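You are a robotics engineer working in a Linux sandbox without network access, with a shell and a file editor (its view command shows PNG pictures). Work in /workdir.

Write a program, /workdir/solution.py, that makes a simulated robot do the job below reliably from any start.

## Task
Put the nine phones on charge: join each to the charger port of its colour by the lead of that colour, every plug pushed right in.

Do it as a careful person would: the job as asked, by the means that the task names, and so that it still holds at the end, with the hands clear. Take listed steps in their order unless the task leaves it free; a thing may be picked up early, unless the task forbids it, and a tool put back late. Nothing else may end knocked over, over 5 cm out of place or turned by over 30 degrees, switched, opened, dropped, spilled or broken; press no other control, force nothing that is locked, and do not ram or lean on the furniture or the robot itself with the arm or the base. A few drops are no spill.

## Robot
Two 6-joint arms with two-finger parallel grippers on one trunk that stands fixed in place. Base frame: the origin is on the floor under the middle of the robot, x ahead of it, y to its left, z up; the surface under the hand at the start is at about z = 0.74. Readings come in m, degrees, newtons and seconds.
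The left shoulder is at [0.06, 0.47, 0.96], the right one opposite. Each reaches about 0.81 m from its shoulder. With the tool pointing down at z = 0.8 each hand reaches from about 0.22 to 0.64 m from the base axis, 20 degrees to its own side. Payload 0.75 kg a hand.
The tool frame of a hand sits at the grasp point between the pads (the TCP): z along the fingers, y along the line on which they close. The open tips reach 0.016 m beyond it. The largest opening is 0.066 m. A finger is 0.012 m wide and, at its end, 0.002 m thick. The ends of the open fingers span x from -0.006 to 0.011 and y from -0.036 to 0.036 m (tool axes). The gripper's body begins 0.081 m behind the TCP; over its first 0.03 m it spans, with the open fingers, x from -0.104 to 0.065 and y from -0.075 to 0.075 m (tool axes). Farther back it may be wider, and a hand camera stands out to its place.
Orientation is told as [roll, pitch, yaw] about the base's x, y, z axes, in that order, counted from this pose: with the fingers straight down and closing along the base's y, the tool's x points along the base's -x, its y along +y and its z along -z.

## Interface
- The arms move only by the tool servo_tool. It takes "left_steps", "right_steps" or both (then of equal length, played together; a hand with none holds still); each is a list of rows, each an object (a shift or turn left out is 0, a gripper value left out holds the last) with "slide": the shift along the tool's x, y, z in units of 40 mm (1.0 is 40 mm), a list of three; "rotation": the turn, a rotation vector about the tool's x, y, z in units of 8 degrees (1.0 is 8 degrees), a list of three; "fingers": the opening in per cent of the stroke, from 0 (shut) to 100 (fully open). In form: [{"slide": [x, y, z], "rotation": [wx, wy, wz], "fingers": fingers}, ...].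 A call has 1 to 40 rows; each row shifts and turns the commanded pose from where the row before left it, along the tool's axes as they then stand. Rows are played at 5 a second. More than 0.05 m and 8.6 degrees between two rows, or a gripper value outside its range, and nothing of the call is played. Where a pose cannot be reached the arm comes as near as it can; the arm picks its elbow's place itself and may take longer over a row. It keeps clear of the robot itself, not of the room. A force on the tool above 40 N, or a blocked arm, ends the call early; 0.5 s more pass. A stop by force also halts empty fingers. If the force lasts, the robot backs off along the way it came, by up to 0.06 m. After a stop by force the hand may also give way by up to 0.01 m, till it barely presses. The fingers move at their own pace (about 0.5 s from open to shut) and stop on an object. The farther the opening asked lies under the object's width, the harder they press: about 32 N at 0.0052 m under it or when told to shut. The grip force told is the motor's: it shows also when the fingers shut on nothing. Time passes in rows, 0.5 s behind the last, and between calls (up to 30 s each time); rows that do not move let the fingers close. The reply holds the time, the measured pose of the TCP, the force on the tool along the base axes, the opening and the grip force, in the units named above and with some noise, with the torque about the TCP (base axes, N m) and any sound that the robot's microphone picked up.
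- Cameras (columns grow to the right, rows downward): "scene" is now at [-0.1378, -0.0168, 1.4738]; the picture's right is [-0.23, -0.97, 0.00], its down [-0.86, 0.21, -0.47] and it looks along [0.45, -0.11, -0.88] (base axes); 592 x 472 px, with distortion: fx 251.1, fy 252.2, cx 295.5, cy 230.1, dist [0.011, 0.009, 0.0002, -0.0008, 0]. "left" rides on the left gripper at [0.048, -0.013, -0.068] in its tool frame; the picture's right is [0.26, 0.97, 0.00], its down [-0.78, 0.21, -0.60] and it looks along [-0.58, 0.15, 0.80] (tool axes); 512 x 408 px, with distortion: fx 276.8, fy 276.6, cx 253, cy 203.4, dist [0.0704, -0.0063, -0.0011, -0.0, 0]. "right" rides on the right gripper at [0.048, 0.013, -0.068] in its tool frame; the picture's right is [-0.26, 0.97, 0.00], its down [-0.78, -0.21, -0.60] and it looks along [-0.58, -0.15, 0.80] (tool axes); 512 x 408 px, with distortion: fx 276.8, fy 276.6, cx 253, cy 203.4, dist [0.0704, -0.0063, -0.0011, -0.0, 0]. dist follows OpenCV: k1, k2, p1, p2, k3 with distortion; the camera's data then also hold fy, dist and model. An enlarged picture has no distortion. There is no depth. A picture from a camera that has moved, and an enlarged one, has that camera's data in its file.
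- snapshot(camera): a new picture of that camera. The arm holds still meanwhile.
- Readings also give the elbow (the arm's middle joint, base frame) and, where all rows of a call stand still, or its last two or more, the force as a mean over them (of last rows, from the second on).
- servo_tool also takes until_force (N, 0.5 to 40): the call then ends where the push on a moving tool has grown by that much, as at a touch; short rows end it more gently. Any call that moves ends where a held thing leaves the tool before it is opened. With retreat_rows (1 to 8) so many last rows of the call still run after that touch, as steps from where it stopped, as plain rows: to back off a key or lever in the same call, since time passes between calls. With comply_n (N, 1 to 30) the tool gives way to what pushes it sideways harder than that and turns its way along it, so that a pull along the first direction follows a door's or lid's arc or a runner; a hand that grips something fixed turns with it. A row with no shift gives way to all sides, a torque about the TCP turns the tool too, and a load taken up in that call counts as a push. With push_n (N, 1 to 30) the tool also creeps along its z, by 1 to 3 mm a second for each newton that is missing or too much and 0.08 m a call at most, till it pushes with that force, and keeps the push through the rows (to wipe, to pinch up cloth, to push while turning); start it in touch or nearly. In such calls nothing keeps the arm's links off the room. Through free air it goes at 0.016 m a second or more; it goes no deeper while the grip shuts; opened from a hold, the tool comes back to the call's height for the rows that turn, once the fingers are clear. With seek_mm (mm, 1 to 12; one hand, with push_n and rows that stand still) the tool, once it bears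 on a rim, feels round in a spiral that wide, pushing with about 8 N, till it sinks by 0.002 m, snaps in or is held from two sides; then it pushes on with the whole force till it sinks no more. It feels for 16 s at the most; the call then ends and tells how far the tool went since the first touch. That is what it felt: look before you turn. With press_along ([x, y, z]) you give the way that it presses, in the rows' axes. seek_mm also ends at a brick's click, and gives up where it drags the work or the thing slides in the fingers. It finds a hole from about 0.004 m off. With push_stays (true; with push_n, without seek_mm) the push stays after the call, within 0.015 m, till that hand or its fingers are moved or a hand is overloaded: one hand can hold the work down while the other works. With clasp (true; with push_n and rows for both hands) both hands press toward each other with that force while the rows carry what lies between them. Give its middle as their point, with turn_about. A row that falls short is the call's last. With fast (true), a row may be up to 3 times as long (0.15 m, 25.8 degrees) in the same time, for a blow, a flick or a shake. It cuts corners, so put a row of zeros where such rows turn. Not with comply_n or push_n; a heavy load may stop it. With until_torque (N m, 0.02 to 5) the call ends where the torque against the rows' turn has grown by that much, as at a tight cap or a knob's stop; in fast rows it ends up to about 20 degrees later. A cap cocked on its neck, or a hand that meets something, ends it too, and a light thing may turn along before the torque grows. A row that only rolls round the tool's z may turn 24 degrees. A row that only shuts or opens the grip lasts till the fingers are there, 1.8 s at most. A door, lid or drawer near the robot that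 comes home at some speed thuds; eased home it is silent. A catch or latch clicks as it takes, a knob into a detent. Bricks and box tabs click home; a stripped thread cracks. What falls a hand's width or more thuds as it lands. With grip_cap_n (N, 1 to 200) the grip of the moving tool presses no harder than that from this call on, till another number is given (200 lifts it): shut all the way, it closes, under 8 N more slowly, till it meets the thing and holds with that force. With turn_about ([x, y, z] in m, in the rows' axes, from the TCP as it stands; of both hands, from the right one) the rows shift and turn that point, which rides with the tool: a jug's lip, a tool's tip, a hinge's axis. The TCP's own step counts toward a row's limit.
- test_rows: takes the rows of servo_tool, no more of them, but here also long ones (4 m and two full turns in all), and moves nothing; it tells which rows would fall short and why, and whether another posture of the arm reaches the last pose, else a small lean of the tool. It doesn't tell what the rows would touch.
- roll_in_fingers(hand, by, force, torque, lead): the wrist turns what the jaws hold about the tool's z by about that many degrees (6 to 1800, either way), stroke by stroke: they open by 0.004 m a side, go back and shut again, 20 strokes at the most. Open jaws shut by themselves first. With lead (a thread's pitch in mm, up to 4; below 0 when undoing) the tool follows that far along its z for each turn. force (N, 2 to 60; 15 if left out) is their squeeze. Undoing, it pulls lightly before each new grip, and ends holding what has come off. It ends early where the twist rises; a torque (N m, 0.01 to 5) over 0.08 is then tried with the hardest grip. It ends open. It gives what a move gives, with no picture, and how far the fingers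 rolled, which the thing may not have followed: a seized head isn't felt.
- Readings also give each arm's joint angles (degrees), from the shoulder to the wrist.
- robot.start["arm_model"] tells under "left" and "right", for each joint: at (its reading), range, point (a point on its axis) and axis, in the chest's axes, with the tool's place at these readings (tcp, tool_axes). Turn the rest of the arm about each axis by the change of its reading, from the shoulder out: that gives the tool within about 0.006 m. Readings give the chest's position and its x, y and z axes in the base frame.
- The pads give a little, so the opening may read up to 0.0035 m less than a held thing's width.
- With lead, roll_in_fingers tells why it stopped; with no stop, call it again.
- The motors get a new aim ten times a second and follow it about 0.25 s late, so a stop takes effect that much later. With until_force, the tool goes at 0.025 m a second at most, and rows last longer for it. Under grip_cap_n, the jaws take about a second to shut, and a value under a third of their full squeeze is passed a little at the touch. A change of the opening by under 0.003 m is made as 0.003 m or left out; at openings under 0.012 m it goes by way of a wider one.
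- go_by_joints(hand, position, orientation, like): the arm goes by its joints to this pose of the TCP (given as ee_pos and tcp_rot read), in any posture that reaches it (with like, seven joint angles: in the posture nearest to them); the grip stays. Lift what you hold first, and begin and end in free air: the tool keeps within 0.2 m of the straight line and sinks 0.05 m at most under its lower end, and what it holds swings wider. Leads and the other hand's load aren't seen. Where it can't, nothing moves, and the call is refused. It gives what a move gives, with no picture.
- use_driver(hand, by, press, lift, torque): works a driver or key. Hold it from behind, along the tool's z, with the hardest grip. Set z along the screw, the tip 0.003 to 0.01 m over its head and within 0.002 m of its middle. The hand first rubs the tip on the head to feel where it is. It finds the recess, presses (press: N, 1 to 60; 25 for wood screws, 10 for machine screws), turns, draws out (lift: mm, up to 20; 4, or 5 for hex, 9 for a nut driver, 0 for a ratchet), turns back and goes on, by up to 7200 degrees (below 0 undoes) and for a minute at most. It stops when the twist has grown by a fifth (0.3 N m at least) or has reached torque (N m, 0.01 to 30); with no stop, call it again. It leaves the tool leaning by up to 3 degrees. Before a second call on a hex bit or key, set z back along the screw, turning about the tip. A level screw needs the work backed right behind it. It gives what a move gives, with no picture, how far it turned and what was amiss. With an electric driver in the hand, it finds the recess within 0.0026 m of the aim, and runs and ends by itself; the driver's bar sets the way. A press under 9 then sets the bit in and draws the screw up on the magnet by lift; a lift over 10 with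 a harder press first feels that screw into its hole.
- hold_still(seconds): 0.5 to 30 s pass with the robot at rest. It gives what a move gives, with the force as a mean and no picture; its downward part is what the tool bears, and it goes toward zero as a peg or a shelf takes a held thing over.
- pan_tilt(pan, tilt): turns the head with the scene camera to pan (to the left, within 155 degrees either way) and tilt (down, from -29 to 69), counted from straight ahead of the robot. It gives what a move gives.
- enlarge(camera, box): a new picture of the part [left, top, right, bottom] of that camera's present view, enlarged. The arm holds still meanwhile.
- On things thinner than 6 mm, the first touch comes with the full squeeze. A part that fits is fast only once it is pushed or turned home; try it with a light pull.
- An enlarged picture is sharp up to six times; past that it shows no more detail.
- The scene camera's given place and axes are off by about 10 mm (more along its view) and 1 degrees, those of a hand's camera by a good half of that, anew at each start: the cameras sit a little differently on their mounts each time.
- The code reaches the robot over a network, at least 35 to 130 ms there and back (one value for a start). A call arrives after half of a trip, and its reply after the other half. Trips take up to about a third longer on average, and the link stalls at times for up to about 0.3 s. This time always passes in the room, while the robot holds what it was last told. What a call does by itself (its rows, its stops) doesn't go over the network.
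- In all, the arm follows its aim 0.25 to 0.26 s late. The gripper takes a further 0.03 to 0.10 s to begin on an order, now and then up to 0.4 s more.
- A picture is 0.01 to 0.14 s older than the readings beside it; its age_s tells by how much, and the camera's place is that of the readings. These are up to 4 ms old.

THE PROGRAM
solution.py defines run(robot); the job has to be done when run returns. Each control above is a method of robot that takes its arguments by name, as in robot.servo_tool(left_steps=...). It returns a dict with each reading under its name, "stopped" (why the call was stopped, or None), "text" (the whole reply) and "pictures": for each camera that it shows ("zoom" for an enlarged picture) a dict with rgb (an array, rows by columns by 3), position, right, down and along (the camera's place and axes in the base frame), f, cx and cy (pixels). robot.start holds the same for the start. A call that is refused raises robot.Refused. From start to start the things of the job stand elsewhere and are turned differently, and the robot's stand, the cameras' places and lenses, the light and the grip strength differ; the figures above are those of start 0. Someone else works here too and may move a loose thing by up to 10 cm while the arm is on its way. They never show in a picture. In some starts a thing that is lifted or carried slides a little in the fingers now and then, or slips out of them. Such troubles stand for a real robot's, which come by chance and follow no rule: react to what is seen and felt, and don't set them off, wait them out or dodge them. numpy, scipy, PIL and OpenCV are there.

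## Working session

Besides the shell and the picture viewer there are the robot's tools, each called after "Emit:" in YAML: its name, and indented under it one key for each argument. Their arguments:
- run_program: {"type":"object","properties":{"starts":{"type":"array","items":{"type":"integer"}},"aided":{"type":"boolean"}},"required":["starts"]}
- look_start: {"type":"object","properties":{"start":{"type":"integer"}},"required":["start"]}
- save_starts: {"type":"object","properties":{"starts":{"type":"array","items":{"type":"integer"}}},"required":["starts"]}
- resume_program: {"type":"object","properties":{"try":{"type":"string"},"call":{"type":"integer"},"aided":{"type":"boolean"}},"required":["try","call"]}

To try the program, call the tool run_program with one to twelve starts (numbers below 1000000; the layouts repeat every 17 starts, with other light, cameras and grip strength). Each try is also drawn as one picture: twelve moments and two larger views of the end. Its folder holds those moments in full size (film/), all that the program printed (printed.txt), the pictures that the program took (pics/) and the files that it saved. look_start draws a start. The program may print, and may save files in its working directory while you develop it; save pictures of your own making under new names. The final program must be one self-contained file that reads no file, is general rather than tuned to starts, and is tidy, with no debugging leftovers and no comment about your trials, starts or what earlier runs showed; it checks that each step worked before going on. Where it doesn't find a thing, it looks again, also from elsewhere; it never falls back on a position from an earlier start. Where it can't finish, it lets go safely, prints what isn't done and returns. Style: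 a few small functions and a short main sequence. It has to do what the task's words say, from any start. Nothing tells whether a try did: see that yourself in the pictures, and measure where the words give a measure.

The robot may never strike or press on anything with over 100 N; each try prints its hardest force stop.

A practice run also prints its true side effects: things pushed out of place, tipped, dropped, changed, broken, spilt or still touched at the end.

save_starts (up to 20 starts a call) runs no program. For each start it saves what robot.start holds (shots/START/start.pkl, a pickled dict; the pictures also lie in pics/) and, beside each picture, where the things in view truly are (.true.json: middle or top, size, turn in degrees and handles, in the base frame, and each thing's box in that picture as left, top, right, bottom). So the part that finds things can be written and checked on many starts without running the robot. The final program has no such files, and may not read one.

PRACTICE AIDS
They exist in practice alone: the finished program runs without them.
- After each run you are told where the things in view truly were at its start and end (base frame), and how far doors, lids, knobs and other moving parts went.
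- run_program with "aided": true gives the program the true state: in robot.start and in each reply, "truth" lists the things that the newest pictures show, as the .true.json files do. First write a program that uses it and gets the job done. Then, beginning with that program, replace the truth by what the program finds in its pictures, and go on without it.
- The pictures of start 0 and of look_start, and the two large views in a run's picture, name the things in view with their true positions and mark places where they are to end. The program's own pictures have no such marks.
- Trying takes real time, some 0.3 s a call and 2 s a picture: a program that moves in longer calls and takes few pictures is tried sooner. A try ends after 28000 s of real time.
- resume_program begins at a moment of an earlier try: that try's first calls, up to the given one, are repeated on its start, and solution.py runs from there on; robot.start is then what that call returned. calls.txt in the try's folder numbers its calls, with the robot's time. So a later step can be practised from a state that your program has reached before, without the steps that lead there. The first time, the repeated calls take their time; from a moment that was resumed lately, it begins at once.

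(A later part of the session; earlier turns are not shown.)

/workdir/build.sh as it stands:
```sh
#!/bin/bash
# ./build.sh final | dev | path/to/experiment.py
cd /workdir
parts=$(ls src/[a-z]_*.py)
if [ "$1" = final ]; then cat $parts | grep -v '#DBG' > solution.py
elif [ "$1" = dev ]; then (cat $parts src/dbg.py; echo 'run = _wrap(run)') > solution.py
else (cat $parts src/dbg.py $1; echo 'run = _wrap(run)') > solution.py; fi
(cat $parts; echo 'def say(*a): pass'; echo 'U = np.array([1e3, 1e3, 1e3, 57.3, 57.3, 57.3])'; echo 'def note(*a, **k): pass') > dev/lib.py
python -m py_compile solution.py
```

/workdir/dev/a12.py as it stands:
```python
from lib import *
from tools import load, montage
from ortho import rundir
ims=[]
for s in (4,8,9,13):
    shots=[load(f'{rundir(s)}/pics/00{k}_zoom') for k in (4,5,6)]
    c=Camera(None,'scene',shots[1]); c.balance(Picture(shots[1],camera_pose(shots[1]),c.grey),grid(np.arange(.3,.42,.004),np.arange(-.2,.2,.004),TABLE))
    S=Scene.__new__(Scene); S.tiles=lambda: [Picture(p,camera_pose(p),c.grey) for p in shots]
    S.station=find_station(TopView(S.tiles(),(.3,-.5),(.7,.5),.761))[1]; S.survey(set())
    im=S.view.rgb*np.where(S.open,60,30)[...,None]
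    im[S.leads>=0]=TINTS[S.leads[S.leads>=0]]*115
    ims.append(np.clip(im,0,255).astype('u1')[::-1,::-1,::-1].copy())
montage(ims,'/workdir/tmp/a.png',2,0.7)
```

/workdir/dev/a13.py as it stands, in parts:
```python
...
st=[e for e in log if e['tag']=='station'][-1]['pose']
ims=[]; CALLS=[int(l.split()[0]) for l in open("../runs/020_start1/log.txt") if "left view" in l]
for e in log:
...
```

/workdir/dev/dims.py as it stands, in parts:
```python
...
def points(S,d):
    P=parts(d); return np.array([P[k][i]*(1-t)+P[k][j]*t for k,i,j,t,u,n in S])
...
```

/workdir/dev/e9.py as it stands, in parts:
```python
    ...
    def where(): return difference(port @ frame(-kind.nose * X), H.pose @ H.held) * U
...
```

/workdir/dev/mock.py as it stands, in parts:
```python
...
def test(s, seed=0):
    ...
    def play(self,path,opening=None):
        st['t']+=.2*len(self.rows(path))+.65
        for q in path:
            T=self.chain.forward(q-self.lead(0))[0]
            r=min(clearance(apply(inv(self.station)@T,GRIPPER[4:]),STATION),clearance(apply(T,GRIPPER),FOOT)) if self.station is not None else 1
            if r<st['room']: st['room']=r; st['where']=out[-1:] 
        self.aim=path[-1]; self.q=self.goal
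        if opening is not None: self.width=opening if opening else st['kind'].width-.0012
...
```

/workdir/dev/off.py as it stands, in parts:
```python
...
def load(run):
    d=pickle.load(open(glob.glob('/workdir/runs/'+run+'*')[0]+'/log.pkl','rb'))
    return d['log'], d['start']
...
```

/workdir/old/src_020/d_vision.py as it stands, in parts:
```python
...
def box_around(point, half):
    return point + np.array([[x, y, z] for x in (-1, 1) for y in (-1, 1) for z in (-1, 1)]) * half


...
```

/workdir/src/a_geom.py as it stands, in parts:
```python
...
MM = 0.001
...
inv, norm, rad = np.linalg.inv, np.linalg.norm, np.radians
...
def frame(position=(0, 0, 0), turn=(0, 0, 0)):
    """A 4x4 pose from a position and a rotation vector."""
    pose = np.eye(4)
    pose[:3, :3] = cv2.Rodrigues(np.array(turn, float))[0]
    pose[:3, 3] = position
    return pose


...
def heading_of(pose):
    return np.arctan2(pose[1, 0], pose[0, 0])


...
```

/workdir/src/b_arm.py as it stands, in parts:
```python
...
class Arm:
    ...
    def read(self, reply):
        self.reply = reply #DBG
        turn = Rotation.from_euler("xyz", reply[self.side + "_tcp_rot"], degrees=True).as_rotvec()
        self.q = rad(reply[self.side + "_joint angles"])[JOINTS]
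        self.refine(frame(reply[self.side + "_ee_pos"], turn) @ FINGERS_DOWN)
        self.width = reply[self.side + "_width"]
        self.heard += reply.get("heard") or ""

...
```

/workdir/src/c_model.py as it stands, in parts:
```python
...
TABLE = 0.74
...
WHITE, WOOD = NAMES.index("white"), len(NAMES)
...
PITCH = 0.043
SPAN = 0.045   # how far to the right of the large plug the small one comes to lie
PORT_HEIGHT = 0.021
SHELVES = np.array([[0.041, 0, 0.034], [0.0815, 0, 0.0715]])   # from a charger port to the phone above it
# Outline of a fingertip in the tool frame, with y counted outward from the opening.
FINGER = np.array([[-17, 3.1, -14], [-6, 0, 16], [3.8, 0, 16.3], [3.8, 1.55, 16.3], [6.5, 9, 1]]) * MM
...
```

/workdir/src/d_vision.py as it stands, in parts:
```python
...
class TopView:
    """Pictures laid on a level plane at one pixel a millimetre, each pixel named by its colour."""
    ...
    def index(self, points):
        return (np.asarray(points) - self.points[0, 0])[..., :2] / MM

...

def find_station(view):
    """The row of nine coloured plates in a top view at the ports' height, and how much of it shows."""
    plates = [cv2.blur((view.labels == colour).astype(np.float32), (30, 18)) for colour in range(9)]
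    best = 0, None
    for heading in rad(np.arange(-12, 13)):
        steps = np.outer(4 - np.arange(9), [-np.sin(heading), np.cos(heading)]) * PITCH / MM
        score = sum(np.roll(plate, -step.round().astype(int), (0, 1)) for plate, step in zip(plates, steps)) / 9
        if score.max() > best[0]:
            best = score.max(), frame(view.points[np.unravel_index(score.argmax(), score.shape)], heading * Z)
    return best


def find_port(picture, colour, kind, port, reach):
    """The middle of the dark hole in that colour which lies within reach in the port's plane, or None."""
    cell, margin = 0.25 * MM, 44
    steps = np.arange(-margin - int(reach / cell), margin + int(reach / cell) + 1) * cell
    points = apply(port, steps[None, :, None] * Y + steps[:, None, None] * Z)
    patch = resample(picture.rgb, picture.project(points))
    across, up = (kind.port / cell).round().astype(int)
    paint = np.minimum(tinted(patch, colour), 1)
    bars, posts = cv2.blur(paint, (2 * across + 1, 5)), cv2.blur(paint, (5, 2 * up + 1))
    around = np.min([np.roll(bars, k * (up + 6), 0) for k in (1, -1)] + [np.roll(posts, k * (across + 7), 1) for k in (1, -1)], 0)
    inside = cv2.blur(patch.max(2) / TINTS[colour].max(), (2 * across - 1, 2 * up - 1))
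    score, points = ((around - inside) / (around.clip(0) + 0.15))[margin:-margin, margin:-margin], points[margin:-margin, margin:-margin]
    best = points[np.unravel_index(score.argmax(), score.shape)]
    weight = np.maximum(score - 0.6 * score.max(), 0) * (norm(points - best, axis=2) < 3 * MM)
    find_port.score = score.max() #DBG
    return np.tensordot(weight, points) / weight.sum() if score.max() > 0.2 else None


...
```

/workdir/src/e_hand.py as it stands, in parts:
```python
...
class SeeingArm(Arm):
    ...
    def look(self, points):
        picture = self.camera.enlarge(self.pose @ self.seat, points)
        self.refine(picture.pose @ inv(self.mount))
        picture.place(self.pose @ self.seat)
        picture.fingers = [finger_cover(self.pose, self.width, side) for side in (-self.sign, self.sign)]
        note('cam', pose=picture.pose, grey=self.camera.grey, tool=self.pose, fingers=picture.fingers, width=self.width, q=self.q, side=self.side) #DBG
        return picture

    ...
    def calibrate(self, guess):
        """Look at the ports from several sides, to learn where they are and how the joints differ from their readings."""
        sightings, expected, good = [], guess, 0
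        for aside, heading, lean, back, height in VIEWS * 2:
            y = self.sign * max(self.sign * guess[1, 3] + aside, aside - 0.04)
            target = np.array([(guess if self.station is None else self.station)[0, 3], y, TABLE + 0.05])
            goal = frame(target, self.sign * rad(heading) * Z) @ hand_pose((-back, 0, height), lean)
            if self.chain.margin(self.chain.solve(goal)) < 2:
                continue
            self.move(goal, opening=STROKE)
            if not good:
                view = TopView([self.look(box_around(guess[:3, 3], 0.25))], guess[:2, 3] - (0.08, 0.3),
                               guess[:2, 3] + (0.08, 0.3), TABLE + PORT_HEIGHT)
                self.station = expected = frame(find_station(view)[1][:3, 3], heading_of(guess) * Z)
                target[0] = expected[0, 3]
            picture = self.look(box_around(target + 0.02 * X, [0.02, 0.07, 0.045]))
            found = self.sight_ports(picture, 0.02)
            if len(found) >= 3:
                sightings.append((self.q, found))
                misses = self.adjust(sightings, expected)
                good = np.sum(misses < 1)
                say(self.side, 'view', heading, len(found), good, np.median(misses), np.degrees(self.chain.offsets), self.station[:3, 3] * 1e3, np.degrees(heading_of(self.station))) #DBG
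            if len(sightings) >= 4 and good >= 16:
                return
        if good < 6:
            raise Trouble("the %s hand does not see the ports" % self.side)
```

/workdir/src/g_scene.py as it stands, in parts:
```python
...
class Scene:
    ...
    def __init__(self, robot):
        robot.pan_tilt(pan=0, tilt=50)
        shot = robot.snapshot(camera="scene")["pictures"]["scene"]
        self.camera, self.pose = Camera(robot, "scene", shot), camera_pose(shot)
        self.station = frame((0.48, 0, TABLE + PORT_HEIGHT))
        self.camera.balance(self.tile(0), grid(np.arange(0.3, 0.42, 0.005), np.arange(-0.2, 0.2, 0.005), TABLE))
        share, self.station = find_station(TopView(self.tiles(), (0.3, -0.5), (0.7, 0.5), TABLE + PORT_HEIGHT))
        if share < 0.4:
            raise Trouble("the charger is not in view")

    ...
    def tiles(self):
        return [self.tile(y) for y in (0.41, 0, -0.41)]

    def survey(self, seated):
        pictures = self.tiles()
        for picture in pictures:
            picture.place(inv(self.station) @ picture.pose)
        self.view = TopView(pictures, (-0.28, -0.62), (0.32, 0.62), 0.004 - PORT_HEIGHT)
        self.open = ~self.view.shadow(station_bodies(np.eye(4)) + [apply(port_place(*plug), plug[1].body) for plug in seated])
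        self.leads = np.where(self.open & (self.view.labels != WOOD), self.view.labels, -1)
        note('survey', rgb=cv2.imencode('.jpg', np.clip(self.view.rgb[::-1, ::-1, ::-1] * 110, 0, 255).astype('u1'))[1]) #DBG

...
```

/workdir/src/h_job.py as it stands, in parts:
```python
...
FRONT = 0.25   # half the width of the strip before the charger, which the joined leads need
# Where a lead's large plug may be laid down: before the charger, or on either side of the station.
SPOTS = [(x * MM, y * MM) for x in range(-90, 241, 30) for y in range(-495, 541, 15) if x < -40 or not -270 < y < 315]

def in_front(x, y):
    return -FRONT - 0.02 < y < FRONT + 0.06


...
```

View /workdir/tmp/a.png

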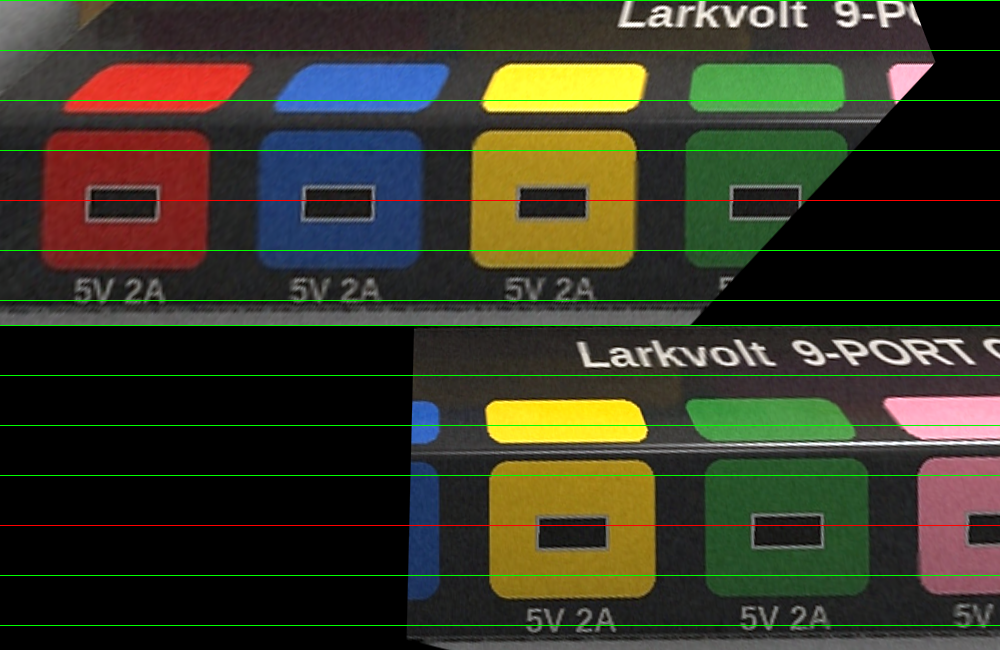

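```bash
cd /workdir; cat > dev/ed.py <<'EOF'
def sub(path, old, new, count=1):
    path='/workdir/src/'+path
    s=open(path).read(); assert old in s, (path, old); open(path,'w').write(s.replace(old,new,count))
def cut(path, a, b, new):
    path='/workdir/src/'+path
    s=open(path).read(); i=s.index(a); j=s.index(b,i) if b else len(s); open(path,'w').write(s[:i]+new+s[j:])
EOF
cd dev; python - <<'EOF'
from ed import *
cut('d_vision.py','def find_station','def find_port','''def find_station(pictures, low, high):
    """The station's pose, from the lower edges of the nine coloured plates, and how much of them shows."""
    view = TopView(pictures, low, high, TABLE + PORT_HEIGHT - PLATE)
    edge = np.r_[np.full((8, 30), -1 / 240), np.full((14, 30), 1 / 420)]
    plates = [cv2.filter2D((view.labels == colour).astype(np.float32), -1, edge, anchor=(15, 8)) for colour in range(9)]
    best = 0, frame()
    for heading in rad(np.arange(-12, 13)):
        steps = np.outer(4 - np.arange(9), [-np.sin(heading), np.cos(heading)]) * PITCH / MM
        score = sum(np.roll(plate, -step.round().astype(int), (0, 1)) for plate, step in zip(plates, steps)) / 9
        if score.max() > best[0]:
            best = score.max(), frame(view.points[np.unravel_index(score.argmax(), score.shape)] + PLATE * Z, heading * Z)
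    return best


''')
sub('c_model.py','PORT_HEIGHT = 0.021\n',"PORT_HEIGHT = 0.021\nPLATE = 0.013   # how far a charger port's coloured plate reaches below it\n")
sub('e_hand.py','''                view = TopView([self.look(box_around(guess[:3, 3], 0.25))], guess[:2, 3] - (0.08, 0.3),
                               guess[:2, 3] + (0.08, 0.3), TABLE + PORT_HEIGHT)
                self.station = expected = frame(find_station(view)[1][:3, 3], heading_of(guess) * Z)
''','''                _, seen = find_station([self.look(box_around(guess[:3, 3], 0.25))], guess[:2, 3] - (0.08, 0.3), guess[:2, 3] + (0.08, 0.3))
                self.station = expected = frame(seen[:3, 3], heading_of(guess) * Z)
''')
sub('g_scene.py','find_station(TopView(self.tiles(), (0.3, -0.5), (0.7, 0.5), TABLE + PORT_HEIGHT))','find_station(self.tiles(), (0.3, -0.5), (0.7, 0.5))')
sub('g_scene.py','''        self.leads = np.where(self.open & (self.view.labels != WOOD), self.view.labels, -1)
''','''        self.leads = np.full(self.open.shape, -1)
        for colour in range(9):
            mask = (self.view.labels == colour) & self.open & (self.view.points[..., 0] > -0.22)
            self.leads[cv2.morphologyEx(mask.astype(np.uint8), cv2.MORPH_OPEN, np.ones((2, 2), np.uint8)) > 0] = colour
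''')
EOF
sed -i 's/find_station(TopView(S.tiles(),(.3,-.5),(.7,.5),.761))/find_station(S.tiles(),(.3,-.5),(.7,.5))/' a12.py mock.py; sed -i 's/GRIPPER\[4:\]/GRIPPER[np.abs(GRIPPER[:,1])>.02]/' mock.py; cd ..; ./build.sh dev; cd dev
(python mock.py 0 1 2 3 4 5 6 7 > /workdir/tmp/m1.txt 2>&1 &) ; python mock.py 8 9 10 11 12 13 14 15 16 2>&1 | sed 's/ large//g; s/00000000000000[0-9]*//g; s/True/P/g; s/False/-/g' | cut -c1-420; sleep 5; sed 's/ large//g; s/00000000000000[0-9]*//g; s/True/P/g; s/False/-/g' /workdir/tmp/m1.txt | cut -c1-420
```

```text
8 [ 0.48 -0.12] seated 18 relays 5 t 645 cpu 14 room 0 l30 l30 r20 r40 l35 r30 r30 r30 r10 r30 r30 r30 r35 r30 r20 r30 r30 r30
     orange P 12.7 (-0.06, 0.105) | orange P 1.9 (0.24, -0.27) | teal P 12.5 (-0.06, 0.105) | teal P 2.5 (-0.06, -0.495) | white P 5.0 (0.09, -0.27) [] ['     gap -2 [ 2. -0.  0.]']
9 [0.48 0.03] seated 18 relays 6 t 662 cpu 14 room 0 l30 l25 l30 l30 l30 l30 l30 l30 l30 l30 l30 r35 r20 r30 r30 r30 r10 r30
     white P 2.9 small (0.18, -0.525) | teal P 12.4 (-0.06, -0.015) | teal P 3.3 (0.03, -0.39) | blue - 0.4 (-0.06, -0.015) | green - 0.3 (-0.06, -0.015) | pink - 2.0 (-0.06, -0.045) [] ['     gap -2 [ 2. -0.  0.]']
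10 [0.48 0.03] seated 18 relays 5 t 653 cpu 14 room 0 l30 l30 l30 l30 l30 l30 l30 l30 r35 l30 l30 r35 r30 r30 r30 r30 r30 r30
     white P 1.7 (0.24, -0.405) | teal P 12.7 (-0.06, -0.015) | teal P 1.8 (0.21, -0.495) | blue - 1.0 (-0.06, -0.015) | green - 1.1 (-0.06, -0.015) [] ['     gap -2 [ 2. -0.  0.]']
11 [0.48 0.03] seated 18 relays 6 t 679 cpu 14 room 0 l30 l30 l30 l30 l25 l30 l30 l30 r30 l30 l20 r35 r30 r30 r20 r30 r35 r30
     pink P 3.4 (0.21, -0.435) | white P 9.0 small (0.06, -0.525) | teal P 13.2 (-0.06, -0.015) | teal P 4.6 (-0.06, -0.39) | blue - 0.5 (-0.06, -0.015) | green - 0.9 (-0.06, -0.015) [] ['  pick left 30 [-180.14  215.44  -16.99] [ 0.  0. 36.]']
12 [0.48 0.08] seated 18 relays 4 t 617 cpu 13 room 0 l30 l20 l30 l35 l10 l30 l30 l30 l30 l30 l20 l30 l30 r30 r35 r30 r30 r30
     white P 9.5 small (0.24, -0.375) | blue - 1.0 (-0.06, -0.075) | green - 1.0 (-0.06, -0.075) | pink - 0.9 (-0.06, -0.06) [] ['     gap -2 [ 2. -0. -0.]']
13 [ 0.48 -0.02] seated 18 relays 7 t 701 cpu 15 room 0 l30 l30 l30 l30 l30 l30 r30 l30 r30 r30 r30 r30 r10 r30 r30 r30 r30 r30
     orange P 12.3 (-0.06, 0.0) | orange P 1.7 (0.21, -0.435) | teal P 13.9 small (-0.09, -0.015) | teal P 5.6 (-0.03, -0.435) | white P 12.3 (-0.06, 0.0) | white P 6.8 (0.24, -0.27) | blue - 1.0 (-0.06, 0.0) [] ['     gap -2 [ 2. -0.  0.]']
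14 [0.48 0.03] seated 18 relays 6 t 666 cpu 14 room 0 l10 l30 l30 l30 l10 l30 l30 l30 r30 l30 l25 r35 r30 r30 r30 r30 r30 r30
     white P 2.6 small (0.21, -0.42) | teal P 12.9 (-0.06, -0.015) | teal P 1.8 (0.21, -0.465) | blue - 1.3 small (-0.06, -0.045) | green - 2.0 (-0.06, -0.045) | purple - 3.3 (-0.06, -0.195) [] ['     gap -2 [ 2. -0. -0.]']
15 [0.48 0.03] seated 18 relays 6 t 680 cpu 15 room 0 l30 l30 l30 l30 l10 l30 l30 l30 r30 l30 l30 r35 r30 r30 r20 r30 r25 r30
     teal P 12.8 (-0.06, -0.015) | teal P 1.7 (0.21, -0.45) | white P 12.6 (-0.06, -0.015) | white P 3.4 (0.06, -0.36) | blue - 0.3 (-0.06, -0.015) | green - 1.3 (-0.06, -0.015) [] ['     gap -2 [ 2. -0. -0.]']
16 [ 0.44 -0.12] seated 18 relays 7 t 690 cpu 16 room 0 l30 l30 r10 l30 l30 r30 r20 r30 r10 r30 r30 r30 r30 r30 r30 r30 r30 r30
     orange P 13.6 (-0.06, 0.09) | orange P 1.8 (0.24, -0.435) | teal P 12.5 (-0.06, 0.09) | teal P 2.3 (-0.06, -0.495) | yellow - 4.3 (0.03, 0.315) | white P 3.7 (0.21, -0.27) | purple - 4.3 (-0.09, -0.195) [] ['     gap -2 [ 2. -0.  0.]']
0 [ 0.48 -0.07] seated 18 relays 6 t 659 cpu 14 room 0 l30 l30 l30 l30 l30 l30 r20 r30 r30 r30 r30 r30 r30 r30 r30 r30 r20 r30
     white P 1.7 (0.21, -0.39) | orange P 13.7 (-0.06, 0.045) | orange P 1.7 (0.18, -0.48) | teal P 12.8 (-0.06, 0.06) | teal P 2.4 (-0.09, -0.27) | blue - 0.5 (-0.06, 0.06) [] ['     gap -2 [ 2. -0.  0.]']
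1 [0.48 0.03] seated 18 relays 5 t 656 cpu 14 room 0 l30 l30 l30 l30 l30 l30 l30 l30 r30 l30 l30 r35 r30 r30 r30 r30 r30 r30
     white P 2.6 small (0.21, -0.345) | teal P 13.7 (-0.06, -0.015) | teal P 1.7 (0.24, -0.405) | blue - 0.9 (-0.06, -0.015) | green - 1.5 (-0.06, -0.015) [] ['     gap -2 [ 2. -0.  0.]']
2 [ 0.43 -0.02] seated 18 relays 4 t 624 cpu 14 room 0 l10 l30 l30 l30 l35 l30 r20 l30 r35 r30 l40 r30 r30 r30 r30 r30 r10 r30
     white P 2.2 (0.24, -0.495) | teal P 12.7 (-0.06, 0.0) | teal P 2.9 (-0.09, -0.27) | blue - 0.9 (-0.06, 0.0) [] ['     gap -2 [ 2. -0. -0.]']
3 [0.48 0.03] seated 18 relays 7 t 689 cpu 14 room 0 l30 l30 l30 l30 l10 l30 l30 l30 l30 l30 l30 r35 r30 r30 r30 r30 r10 r30
     white P 1.8 (0.21, -0.48) | teal P 12.3 (-0.06, -0.015) | teal P 3.8 (0.21, -0.27) | pink P 6.8 (-0.03, -0.495) | blue - 0.3 (-0.06, -0.015) | green - 0.3 (-0.06, -0.015) | pink - 2.0 (-0.06, -0.045) [] ['     gap -2 [ 2. -0.  0.]']
4 [0.48 0.03] seated 18 relays 5 t 651 cpu 14 room 0 l10 l30 l30 l30 l10 l30 l30 l30 r30 l30 l40 r35 r30 r30 r30 r30 r30 r30
     white P 1.6 (0.21, -0.3) | teal P 12.3 (-0.06, -0.015) | teal P 2.1 (0.24, -0.495) | blue - 0.3 (-0.06, -0.015) | green - 0.4 (-0.06, -0.015) [] ['     gap -2 [ 2. -0. -0.]']
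5 [ 0.48 -0.06] seated 18 relays 6 t 658 cpu 14 room 0 l30 l30 l30 l30 l10 l30 r25 r35 r30 r30 r30 r30 r10 r30 r30 r30 r30 r30
     white P 1.7 (0.21, -0.405) | orange P 12.8 (-0.06, 0.045) | orange P 1.8 (0.18, -0.495) | teal P 13.0 (-0.06, 0.06) | teal P 5.7 (-0.03, -0.435) | blue - 2.1 (-0.06, 0.045) [] ['     gap -2 [ 2. -0.  0.]']
6 [0.48 0.03] seated 18 relays 7 t 699 cpu 15 room 0 l30 l25 l30 l30 l35 l30 l30 l30 r30 l30 l30 r35 r30 r30 r30 r30 r30 r30
     teal P 12.4 (-0.06, -0.03) | teal P 1.7 (0.21, -0.435) | white P 12.4 (-0.06, -0.015) | white P 3.1 (-0.09, -0.375) | red - 5.6 (-0.06, 0.0) | blue - 0.4 (-0.06, -0.015) | green - 1.4 small (-0.06, -0.045) [] ['     gap -2 [ 2. -0.  0.]']
7 [ 0.48 -0.01] seated 18 relays 7 t 679 cpu 15 room 0 l20 l30 l30 l30 l20 l30 l30 l30 r10 r30 r30 r30 r10 r30 r30 r30 r10 r30
     white P 1.8 (0.24, -0.375) | orange P 12.3 (-0.06, 0.0) | orange P 1.8 (0.21, -0.465) | teal P 15.3 small (-0.06, -0.015) | teal P 6.6 (-0.03, -0.495) | blue - 0.3 (-0.06, 0.0) | green - 1.8 (-0.06, 0.0) [] ['     gap -2 [ 2. -0.  0.]']
```

```bash
cd /workdir/dev; python - <<'EOF'
from ed import *
sub('h_job.py','if x < -40 or not -270 < y < 315]','if x < -40 or not -285 < y < 330]')
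sub('h_job.py','return -FRONT - 0.02 < y < FRONT + 0.06','return -FRONT - 0.03 < y < FRONT + 0.06')
EOF
cd ..; ./build.sh dev; cat > dev/rep.py <<'EOF'
"""rep.py RUNPREFIX : one-line summary per start + troubles"""
import sys, glob, re
for d in sorted(glob.glob('/workdir/runs/'+sys.argv[1]+'*')):
    try: L=open(d+'/log.txt').read().split('\n')
    except Exception: print(d,'no log'); continue
    n=lambda k: sum(k in l for l in L)
    print(d.split('/')[-1], 'snaps',sum('relaxed' in l and 'snap' in l for l in L),'missed',n('MISSED'),'relays',n(' relay '),'troubles',n('TROUBLE'),L[-2], open(d+'/printed.txt').read().strip().replace('\n',' ')[:300])
    cur=''
    for l in L:
        if 'JOIN' in l: cur=l.split()[3]
        if re.search('TROUBLE|MISSED|STOPPED|SHORT|REFUSED|NOT SEEN|Traceback|Error|thud',l): print('    ',cur,l[:150])
EOF
```

```text
(no output)
```

Emit:
run_program:
  starts: [35,38,42,47]

```text
start 35: the program ran to its end; ended at 1913 s after 2042 calls; force stops 0; side effects: none; picture: runs/021_start35/film.png
truly, at the start (base frame, m): red charging lead middle [0.256, 0.225, 0.742]; red large plug middle [0.336, 0.243, 0.744], turned -92.0 degrees; red small plug middle [0.332, 0.201, 0.743], turned -92.0 degrees; blue charging lead middle [0.425, -0.268, 0.742]; blue large plug middle [0.484, -0.236, 0.744], turned -74.0 degrees; blue small plug middle [0.493, -0.277, 0.743], turned -74.0 degrees; yellow charging lead middle [0.317, 0.405, 0.742]; yellow large plug middle [0.392, 0.438, 0.744], turned -81.0 degrees; yellow small plug middle [0.397, 0.396, 0.743], turned -81.0 degrees; green charging lead middle [0.449, -0.407, 0.742]; green large plug middle [0.523, -0.372, 0.744], turned -79.0 degrees; green small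 plug middle [0.529, -0.414, 0.743], turned -79.0 degrees; pink charging lead middle [0.307, -0.14, 0.742]; pink large plug middle [0.385, -0.114, 0.744], turned -86.0 degrees; pink small plug middle [0.385, -0.156, 0.743], turned -86.0 degrees; orange charging lead middle [0.603, 0.286, 0.742]
truly, at the end (base frame, m): red charging lead middle [0.427, 0.179, 0.762]; red large plug middle [0.47, 0.202, 0.762], turned -90.0 degrees; red small plug middle [0.51, 0.201, 0.796], turned -90.0 degrees; blue charging lead middle [0.467, 0.154, 0.801]; blue large plug middle [0.469, 0.159, 0.763], turned -90.0 degrees; blue small plug middle [0.55, 0.159, 0.835], turned -90.0 degrees; yellow charging lead middle [0.425, 0.096, 0.762]; yellow large plug middle [0.47, 0.116, 0.762], turned -90.0 degrees; yellow small plug middle [0.51, 0.116, 0.796], turned -90.0 degrees; green charging lead middle [0.467, 0.041, 0.783]; green large plug middle [0.47, 0.073, 0.762], turned -90.0 degrees; green small plug middle [0.55, 0.073, 0.835], turned -90.0 degrees; pink charging lead middle [0.426, 0.008, 0.762]; pink large plug middle [0.47, 0.03, 0.762], turned -90.0 degrees; pink small plug middle [0.51, 0.03, 0.797], turned -90.0 degrees; orange charging lead middle [0.385, -0.028, 0.749]
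Not done: the orange small plug is not in its port.
Not done: the teal large plug is not in its port.
Not done: the teal small plug is not in its port.
Not done: the white small plug is not in its port.

start 38: the program ran to its end; ended at 3059 s after 3491 calls; force stops 1, the hardest at 40 N; side effects: none; picture: runs/021_start38/film.png
truly, at the start (base frame, m): red charging lead middle [0.245, 0.325, 0.742]; red large plug middle [0.325, 0.309, 0.744], turned -116.0 degrees; red small plug middle [0.305, 0.272, 0.743], turned -116.0 degrees; blue charging lead middle [0.412, -0.247, 0.742]; blue large plug middle [0.493, -0.258, 0.744], turned -112.0 degrees; blue small plug middle [0.475, -0.296, 0.743], turned -112.0 degrees; yellow charging lead middle [0.368, 0.459, 0.742]; yellow large plug middle [0.445, 0.485, 0.744], turned -86.0 degrees; yellow small plug middle [0.446, 0.443, 0.743], turned -86.0 degrees; green charging lead middle [0.533, -0.423, 0.742]; green large plug middle [0.589, -0.364, 0.744], turned -58.0 degrees; green small plug middle [0.609, -0.401, 0.743], turned -58.0 degrees; pink charging lead middle [0.351, -0.136, 0.742]; pink large plug middle [0.432, -0.126, 0.744], turned -98.0 degrees; pink small plug middle [0.424, -0.167, 0.743], turned -98.0 degrees; orange charging lead middle [0.668, 0.33, 0.742]
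truly, at the end (base frame, m): red charging lead middle [0.427, 0.18, 0.761]; red large plug middle [0.47, 0.202, 0.762], turned -90.0 degrees; red small plug middle [0.51, 0.202, 0.796], turned -90.0 degrees; blue charging lead middle [0.384, 0.141, 0.747]; blue large plug middle [0.469, 0.159, 0.762], turned -91.0 degrees; yellow charging lead middle [0.382, 0.107, 0.748]; yellow large plug middle [0.469, 0.116, 0.762], turned -90.0 degrees; yellow small plug middle [0.444, 0.061, 0.743], turned -106.0 degrees; green charging lead middle [0.386, 0.047, 0.747]; green large plug middle [0.469, 0.073, 0.762], turned -90.0 degrees; pink charging lead middle [0.385, 0.011, 0.749]; pink large plug middle [0.467, 0.031, 0.762], turned -93.0 degrees; orange charging lead middle [0.384, -0.031, 0.747]; orange large plug middle [0.469, -0.013, 0.762], turned -90.0 degrees; orange small plug middle [0.451, -0.07, 0.743], turned -98.0 degrees; teal charging lead middle [0.469, -0.098, 0.778]
Not done: the blue small plug is not in its port.
Not done: the yellow small plug is not in its port.
Not done: the green small plug is not in its port.
Not done: the pink small plug is not in its port.
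Not done: the orange small plug is not in its port.
Not done: the white small plug is not in its port.
Not done: the purple small plug is not in its port.

start 42: the program ran to its end; ended at 1446 s after 1463 calls; force stops 2, the hardest at 40 N; side effects: none; picture: runs/021_start42/film.png
truly, at the start (base frame, m): red charging lead middle [0.345, 0.186, 0.742]; red large plug middle [0.427, 0.194, 0.744], turned -99.0 degrees; red small plug middle [0.418, 0.153, 0.743], turned -99.0 degrees; blue charging lead middle [0.463, -0.43, 0.742]; blue large plug middle [0.531, -0.385, 0.744], turned -72.0 degrees; blue small plug middle [0.542, -0.426, 0.743], turned -72.0 degrees; yellow charging lead middle [0.263, 0.291, 0.742]; yellow large plug middle [0.344, 0.301, 0.744], turned -97.0 degrees; yellow small plug middle [0.336, 0.26, 0.743], turned -97.0 degrees; green charging lead middle [0.565, -0.586, 0.742]; green large plug middle [0.623, -0.529, 0.744], turned -60.0 degrees; green small plug middle [0.642, -0.566, 0.743], turned -60.0 degrees; pink charging lead middle [0.344, -0.381, 0.742]; pink large plug middle [0.405, -0.326, 0.744], turned -62.0 degrees; pink small plug middle [0.422, -0.364, 0.743], turned -62.0 degrees; orange charging lead middle [0.56, 0.164, 0.742]
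truly, at the end (base frame, m): red charging lead middle [0.384, 0.042, 0.747]; red large plug middle [0.469, 0.052, 0.762], turned -90.0 degrees; red small plug middle [0.449, -0.003, 0.743], turned -108.0 degrees; blue charging lead middle [0.394, 0.055, 0.743]; blue large plug middle [0.463, 0.022, 0.745], turned -136.0 degrees; yellow charging lead middle [0.382, -0.047, 0.747]; yellow large plug middle [0.47, -0.034, 0.762], turned -90.0 degrees; yellow small plug middle [0.441, -0.099, 0.743], turned -100.0 degrees; green charging lead middle [0.388, -0.102, 0.753]; green large plug middle [0.46, -0.087, 0.744], turned -96.0 degrees; green small plug middle [0.452, -0.063, 0.744], turned -50.0 degrees; pink charging lead middle [0.425, -0.145, 0.766]; pink large plug middle [0.47, -0.12, 0.762], turned -90.0 degrees; pink small plug middle [0.51, -0.121, 0.796], turned -90.0 degrees; orange charging lead middle [0.48, -0.186, 0.816]; orange large plug middle [0.468, -0.162, 0.762], turned -93.0 degrees
Not done: the red small plug is not in its port.
Not done: the blue small plug is not in its port.
Not done: the yellow small plug is not in its port.
Not done: the green small plug is not in its port.

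start 47: the program ran to its end; ended at 1103 s after 1146 calls; force stops 0; side effects: none; picture: runs/021_start47/film.png
truly, at the start (base frame, m): red charging lead middle [0.252, 0.208, 0.742]; red large plug middle [0.334, 0.212, 0.744], turned -102.0 degrees; red small plug middle [0.322, 0.171, 0.743], turned -102.0 degrees; blue charging lead middle [0.465, -0.363, 0.742]; blue large plug middle [0.53, -0.313, 0.744], turned -67.0 degrees; blue small plug middle [0.543, -0.35, 0.743], turned -65.0 degrees; yellow charging lead middle [0.331, 0.355, 0.742]; yellow large plug middle [0.386, 0.415, 0.744], turned -57.0 degrees; yellow small plug middle [0.407, 0.379, 0.743], turned -57.0 degrees; green charging lead middle [0.601, -0.375, 0.742]; green large plug middle [0.682, -0.364, 0.744], turned -97.0 degrees; green small plug middle [0.674, -0.405, 0.743], turned -97.0 degrees; pink charging lead middle [0.263, -0.265, 0.742]; pink large plug middle [0.331, -0.219, 0.744], turned -71.0 degrees; pink small plug middle [0.343, -0.259, 0.743], turned -71.0 degrees; orange charging lead middle [0.519, 0.244, 0.742]
truly, at the end (base frame, m): red charging lead middle [0.423, 0.129, 0.771]; red large plug middle [0.47, 0.152, 0.762], turned -90.0 degrees; red small plug middle [0.51, 0.152, 0.796], turned -90.0 degrees; blue charging lead middle [0.474, 0.071, 0.787]; blue large plug middle [0.469, 0.109, 0.762], turned -90.0 degrees; blue small plug middle [0.55, 0.109, 0.835], turned -90.0 degrees; yellow charging lead middle [0.423, 0.043, 0.771]; yellow large plug middle [0.47, 0.066, 0.762], turned -90.0 degrees; yellow small plug middle [0.51, 0.066, 0.796], turned -90.0 degrees; green charging lead middle [0.471, -0.011, 0.783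]; green large plug middle [0.47, 0.023, 0.762], turned -90.0 degrees; green small plug middle [0.55, 0.023, 0.835], turned -90.0 degrees; pink charging lead middle [0.423, -0.043, 0.77]; pink large plug middle [0.47, -0.02, 0.762], turned -90.0 degrees; pink small plug middle [0.51, -0.02, 0.797], turned -90.0 degrees; orange charging lead middle [0.473, -0.098, 0.783]
```

```bash
cd /workdir; python dev/rep.py 021 | cut -c1-170 | awk '{k=$1" "$3" "$4" "$5" "$6" "$7" "$8" "$9" "$10; if(k==p){n++} else {if(n)print "        (x" n+1 ")"; print; n=0}; p=k}' | head -150
```

```text
021_start35 snaps 14 missed 43 relays 23 troubles 20 2042 real 4101 cpu 105 Not done: the orange small plug is not in its port. Not done: the teal large plug is not in it
     blue 195 MISSED
        (x3)
     yellow 295 SHORT [-0.27 -0.31 -0.15  4.31  0.53 -5.02]
     yellow 296 TROUBLE the left arm fell short
     green 420 MISSED
     pink 524 TROUBLE the pink small plug is not where it was
     orange 628 MISSED
        (x4)
     orange 681 TROUBLE the orange small plug does not go in
     orange 701 TROUBLE the orange small plug is not in the fingers
     orange 734 MISSED
        (x4)
     orange 787 TROUBLE the orange small plug does not go in
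     orange 823 MISSED
        (x4)
     orange 876 TROUBLE the orange small plug does not go in
     orange 912 MISSED
        (x4)
     orange 965 TROUBLE the orange small plug does not go in
     teal 1055 TROUBLE the teal lead cannot be brought to its port
        (x5)
     white 1444 MISSED
        (x4)
     white 1497 TROUBLE the white small plug does not go in
     white 1533 MISSED
        (x4)
     white 1586 TROUBLE the white small plug does not go in
     white 1620 MISSED
        (x4)
     white 1673 TROUBLE the white small plug does not go in
     white 1709 MISSED
        (x4)
     white 1762 TROUBLE the white small plug does not go in
     white 1798 MISSED
     white 1806 TROUBLE the white small plug sits badly in the fingers
     purple 1853 TROUBLE the purple small plug is not where it was
     purple 1884 MISSED
     purple 1892 TROUBLE the purple small plug sits badly in the fingers
     purple 1928 MISSED
        (x4)
     purple 1981 TROUBLE the purple small plug does not go in
     purple 2017 MISSED
021_start38 snaps 11 missed 126 relays 7 troubles 38 3491 real 6721 cpu 120 Not done: the blue small plug is not in its port. Not done: the yellow small plug is not in it
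     red 172 MISSED
        (x4)
     red 225 TROUBLE the red small plug does not go in
     red 259 MISSED
        (x4)
     red 312 TROUBLE the red small plug does not go in
     red 348 MISSED
        (x4)
     red 401 TROUBLE the red small plug does not go in
     blue 525 MISSED
        (x4)
     blue 578 TROUBLE the blue small plug does not go in
     blue 612 MISSED
        (x4)
     blue 665 TROUBLE the blue small plug does not go in
     blue 699 MISSED
        (x4)
     blue 752 TROUBLE the blue small plug does not go in
     blue 786 MISSED
        (x4)
     blue 839 TROUBLE the blue small plug does not go in
     blue 873 MISSED
        (x4)
     blue 926 TROUBLE the blue small plug does not go in
     yellow 997 MISSED
        (x4)
     yellow 1050 TROUBLE the yellow small plug does not go in
     yellow 1084 MISSED
        (x4)
     yellow 1137 TROUBLE the yellow small plug does not go in
     yellow 1171 MISSED
        (x4)
     yellow 1224 TROUBLE the yellow small plug does not go in
     yellow 1258 MISSED
        (x4)
     yellow 1311 TROUBLE the yellow small plug does not go in
     yellow 1345 MISSED
        (x4)
     yellow 1398 TROUBLE the yellow small plug does not go in
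     green 1489 MISSED
        (x4)
     green 1542 TROUBLE the green small plug does not go in
     green 1576 MISSED
        (x4)
     green 1629 TROUBLE the green small plug does not go in
     green 1665 MISSED
        (x4)
     green 1718 TROUBLE the green small plug does not go in
     green 1754 MISSED
        (x4)
     green 1807 TROUBLE the green small plug does not go in
     green 1843 MISSED
        (x4)
     green 1896 TROUBLE the green small plug does not go in
     pink 1938 STOPPED stopped in row 2 (right hand): the arm was blocked; the commanded pose is now the measured one
     pink 1939 TROUBLE the right arm was stopped
     pink 2017 TROUBLE the pink small plug sits badly in the fingers
     pink 2053 MISSED
        (x4)
     pink 2106 TROUBLE the pink small plug does not go in
     pink 2142 MISSED
        (x4)
     pink 2195 TROUBLE the pink small plug does not go in
     pink 2218 TROUBLE the pink small plug sits badly in the fingers
     orange 2258 MISSED
        (x6)
     orange 2378 TROUBLE the orange small plug does not go in
     orange 2414 MISSED
        (x4)
     orange 2467 TROUBLE the orange small plug does not go in
     orange 2502 MISSED
        (x4)
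     orange 2555 TROUBLE the orange small plug does not go in
     orange 2590 MISSED
        (x4)
     orange 2643 TROUBLE the orange small plug does not go in
     orange 2679 MISSED
        (x4)
     orange 2732 TROUBLE the orange small plug does not go in
     teal 2812 MISSED
        (x3)
     white 2904 MISSED
        (x5)
     white 3004 TROUBLE the white small plug does not go in
     white 3038 MISSED
        (x4)
     white 3091 TROUBLE the white small plug does not go in
     white 3127 MISSED
        (x4)
     white 3180 TROUBLE the white small plug does not go in
     white 3214 MISSED
        (x4)
     white 3267 TROUBLE the white small plug does not go in
     white 3301 MISSED
        (x4)
     white 3354 TROUBLE the white small plug does not go in
     purple 3376 STOPPED stopped in row 1 (right hand): the force on the tool passed its limit at 40 N (the readings are from after the stop); the commanded pose 
     purple 3377 TROUBLE the right arm was stopped
     purple 3385   TEXT 2958.9 heard: thud | stops so far: 2, the hardest at 40 N
     purple 3448 TROUBLE the purple small plug is not where it was
        (x4)
021_start42 snaps 14 missed 9 relays 17 troubles 26 1463 real 3014 cpu 110 Not done: the red small plug is not in its port. Not done: the blue small plug is not in its po
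      45 TROUBLE the left hand does not see the ports
      79 TROUBLE the left hand does not see the ports
      113 TROUBLE the left hand does not see the ports
      147 TROUBLE the left hand does not see the ports
```

View /workdir/runs/021_start47/film.png

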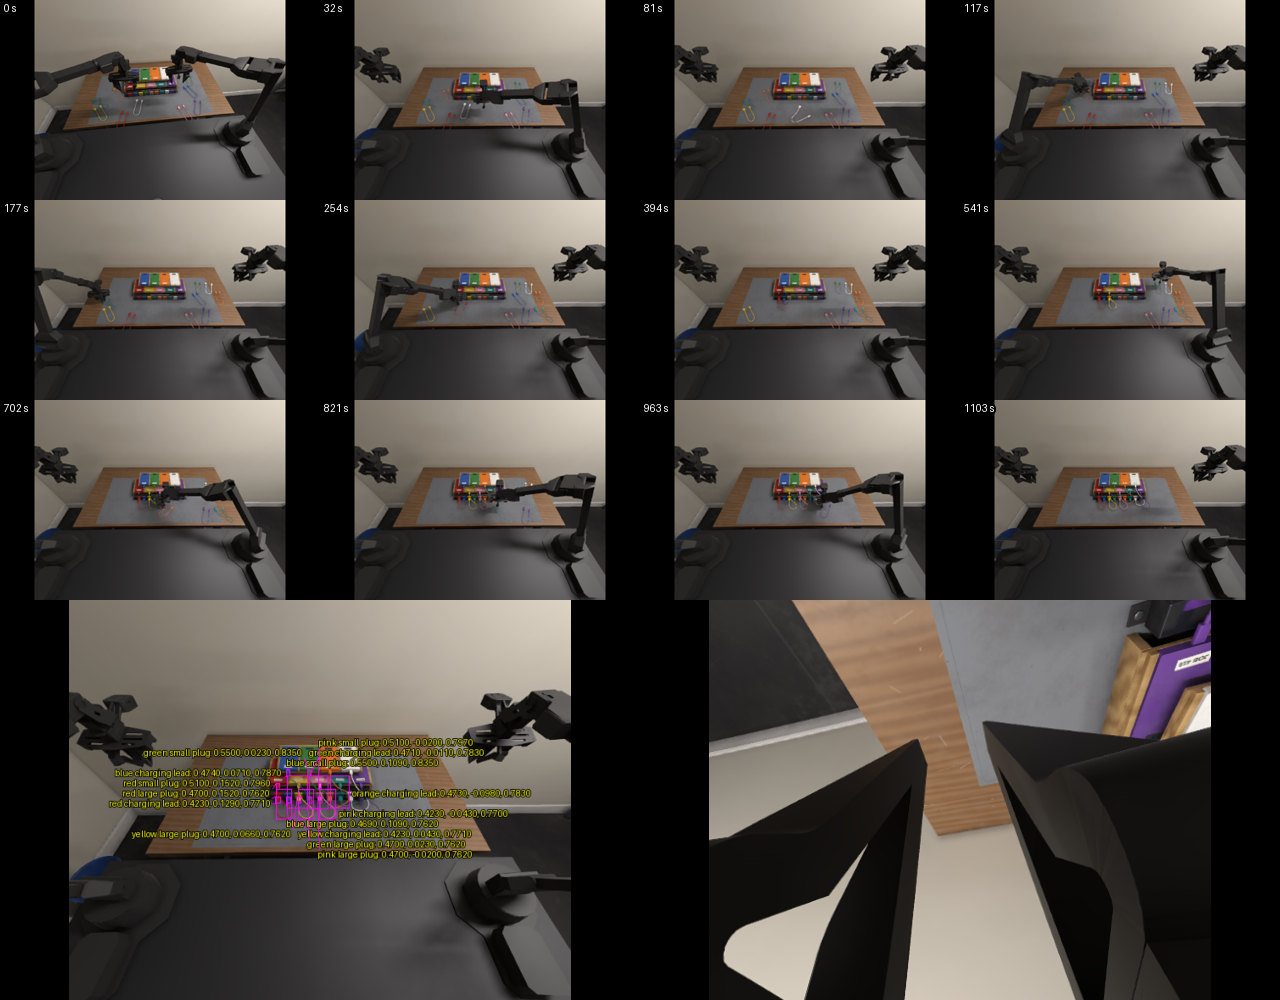

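```bash
cd /workdir; python dev/rep.py 021_start4 | cut -c1-150; awk '$1>=150 && $1<=200' runs/021_start38/log.txt | grep -v "gap 15\|gap 6\|gap 10" | cut -c1-150
```

```text
021_start42 snaps 14 missed 9 relays 17 troubles 26 1463 real 3014 cpu 110 Not done: the red small plug is not in its port. Not done: the blue small p
      45 TROUBLE the left hand does not see the ports
      79 TROUBLE the left hand does not see the ports
      113 TROUBLE the left hand does not see the ports
      147 TROUBLE the left hand does not see the ports
      181 TROUBLE the left hand does not see the ports
     red 314 TROUBLE the port for the red large plug is not in view
     red 348 TROUBLE the port for the red large plug is not in view
     red 469 MISSED
     red 494 TROUBLE the red small plug is not where it was
     red 529 MISSED
     red 546 MISSED
     red 563 MISSED
     red 580 MISSED
     red 582 TROUBLE the red small plug does not go in
     red 618 MISSED
     red 635 MISSED
     red 652 MISSED
     red 669 MISSED
     red 671 TROUBLE the red small plug does not go in
     blue 729 TROUBLE the blue small plug is not in the fingers
     blue 740 TROUBLE the blue small plug is not where it was
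     blue 755 TROUBLE the blue small plug is not in the fingers
     blue 761 TROUBLE no grip fits
     blue 764 TROUBLE no grip fits
     yellow 775 TROUBLE the yellow large plug has moved
     yellow 792 STOPPED stopped in row 1 (left hand): the force on the tool passed its limit at 40 N (the readings are from after the stop); the comma
     yellow 793 TROUBLE the left arm was stopped
     yellow 879 TROUBLE the yellow lead cannot be brought to its port
     yellow 912 TROUBLE the yellow small plug is not where it was
     yellow 976 TROUBLE the yellow small plug is not where it was
     green 1043 TROUBLE the green small plug is not where it was
     green 1058 TROUBLE the green small plug is not in the fingers
     green 1075 TROUBLE the green small plug is not in the fingers
     green 1092 TROUBLE the green small plug is not in the fingers
     green 1105 STOPPED stopped in row 1 (right hand): the force on the tool passed its limit at 40 N (the readings are from after the stop); the comm
     green 1106 TROUBLE the right arm was stopped
     orange 1217 TROUBLE the orange small plug is not where it was
021_start47 snaps 18 missed 13 relays 7 troubles 4 1146 real 2757 cpu 65 
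     blue 306 TROUBLE the blue small plug is not where it was
     blue 335 MISSED
     yellow 423 MISSED
     yellow 440 MISSED
     yellow 457 MISSED
     yellow 474 MISSED
     yellow 476 TROUBLE the yellow small plug does not go in
     orange 731 MISSED
     orange 748 MISSED
     orange 765 MISSED
     white 921 MISSED
     purple 978 MISSED
     purple 999 MISSED
     purple 1020 MISSED
     purple 1041 MISSED
     purple 1043 TROUBLE the purple large plug does not go in
     purple 1102 TROUBLE the purple small plug sits badly in the fingers
150    spot 0.92 1.0 [ 1.24  1.02 -1.32  0.02  0.04  0.05] [ -7.99 -20.37  -1.32]
150   pick left 25 [-32.76 106.54 -19.04] [  0.02   0.04 -17.32]
152    near 0.99 [-0.43 -0.78 -0.46 -0.07  0.37  0.14]
154    at grip [ 1.01 -0.37 -0.16  0.09 -0.05  0.42]
159    held 0.61 [1.56 0.11 1.15 0.15 0.04 0.3 ] 0.0109
160    port False 0.8 [-0.25  0.19  0.53  0.08  0.   -0.  ] nose [-21.6   -3.45  -3.29]
163    port False 0.85 [-0.03 -0.19 -0.02  0.01  0.   -0.  ] nose [-9.88 -0.6  -1.21]
166    port False 0.94 [ 0.04  0.04  0.1   0.    0.   -0.  ] nose [-2.52 -0.27 -0.54]
166      gap 3 [-2.52 -0.27 -0.54]
167      gap 0 [-0.27 -0.38 -0.16]
168      gap -2 [ 0.39 -0.98 -0.41]
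169    press 5 [ 2.03 -1.19 -0.52] [-10.5, 3.9, 1.8] 
170    press 10 [ 2.71 -1.02 -0.44] [-17.2, 5.6, 2.0] 
171    press 14 [ 3.64 -0.56  0.21] [-17.8, 4.7, 2.4] 
172    relaxed [ 3.68 -0.97 -0.17] 
172 MISSED
176    held 0.71 [ 0.29  0.44  0.04  0.09 -0.25 -0.09] 0.0109
177    port False 0.79 [-0.12 -0.1   0.12  0.09  0.   -0.  ] nose [-22.06  -3.36  -5.13]
180    port False 0.86 [ 0.15  0.12 -0.05  0.01 -0.   -0.  ] nose [-10.46  -1.4   -0.66]
183    port False 0.87 [ 0.01 -0.19 -0.06  0.   -0.   -0.  ] nose [-1.8   0.55  0.12]
183      gap 3 [-1.8   0.55  0.12]
184      gap 0 [-0.36 -1.02 -0.1 ]
185      gap -2 [ 0.12 -1.37 -0.04]
186    press 5 [ 1.43 -1.19 -0.16] [-10.6, 5.7, 0.0] 
187    press 10 [ 2.21 -0.97 -0.08] [-15.2, 5.0, 1.6] 
188    press 14 [ 3.51 -0.42 -0.17] [-18.9, 6.3, 2.6] 
189    relaxed [ 3.5  -0.54 -0.08] 
189 MISSED
193    held 0.73 [ 0.08  0.25 -0.22  0.09  0.43  0.17] 0.0109
194    port False 0.8 [ 0.2   0.14 -0.02  0.11 -0.   -0.  ] nose [-23.06  -3.94  -5.09]
197    port False 0.86 [ 0.03 -0.01 -0.01  0.   -0.   -0.  ] nose [-10.36   0.23   0.52]
200    port False 0.93 [ 0.14 -0.22  0.17  0.    0.   -0.  ] nose [-2.47  0.18  0.84]
200      gap 3 [-2.47  0.18  0.84]
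```

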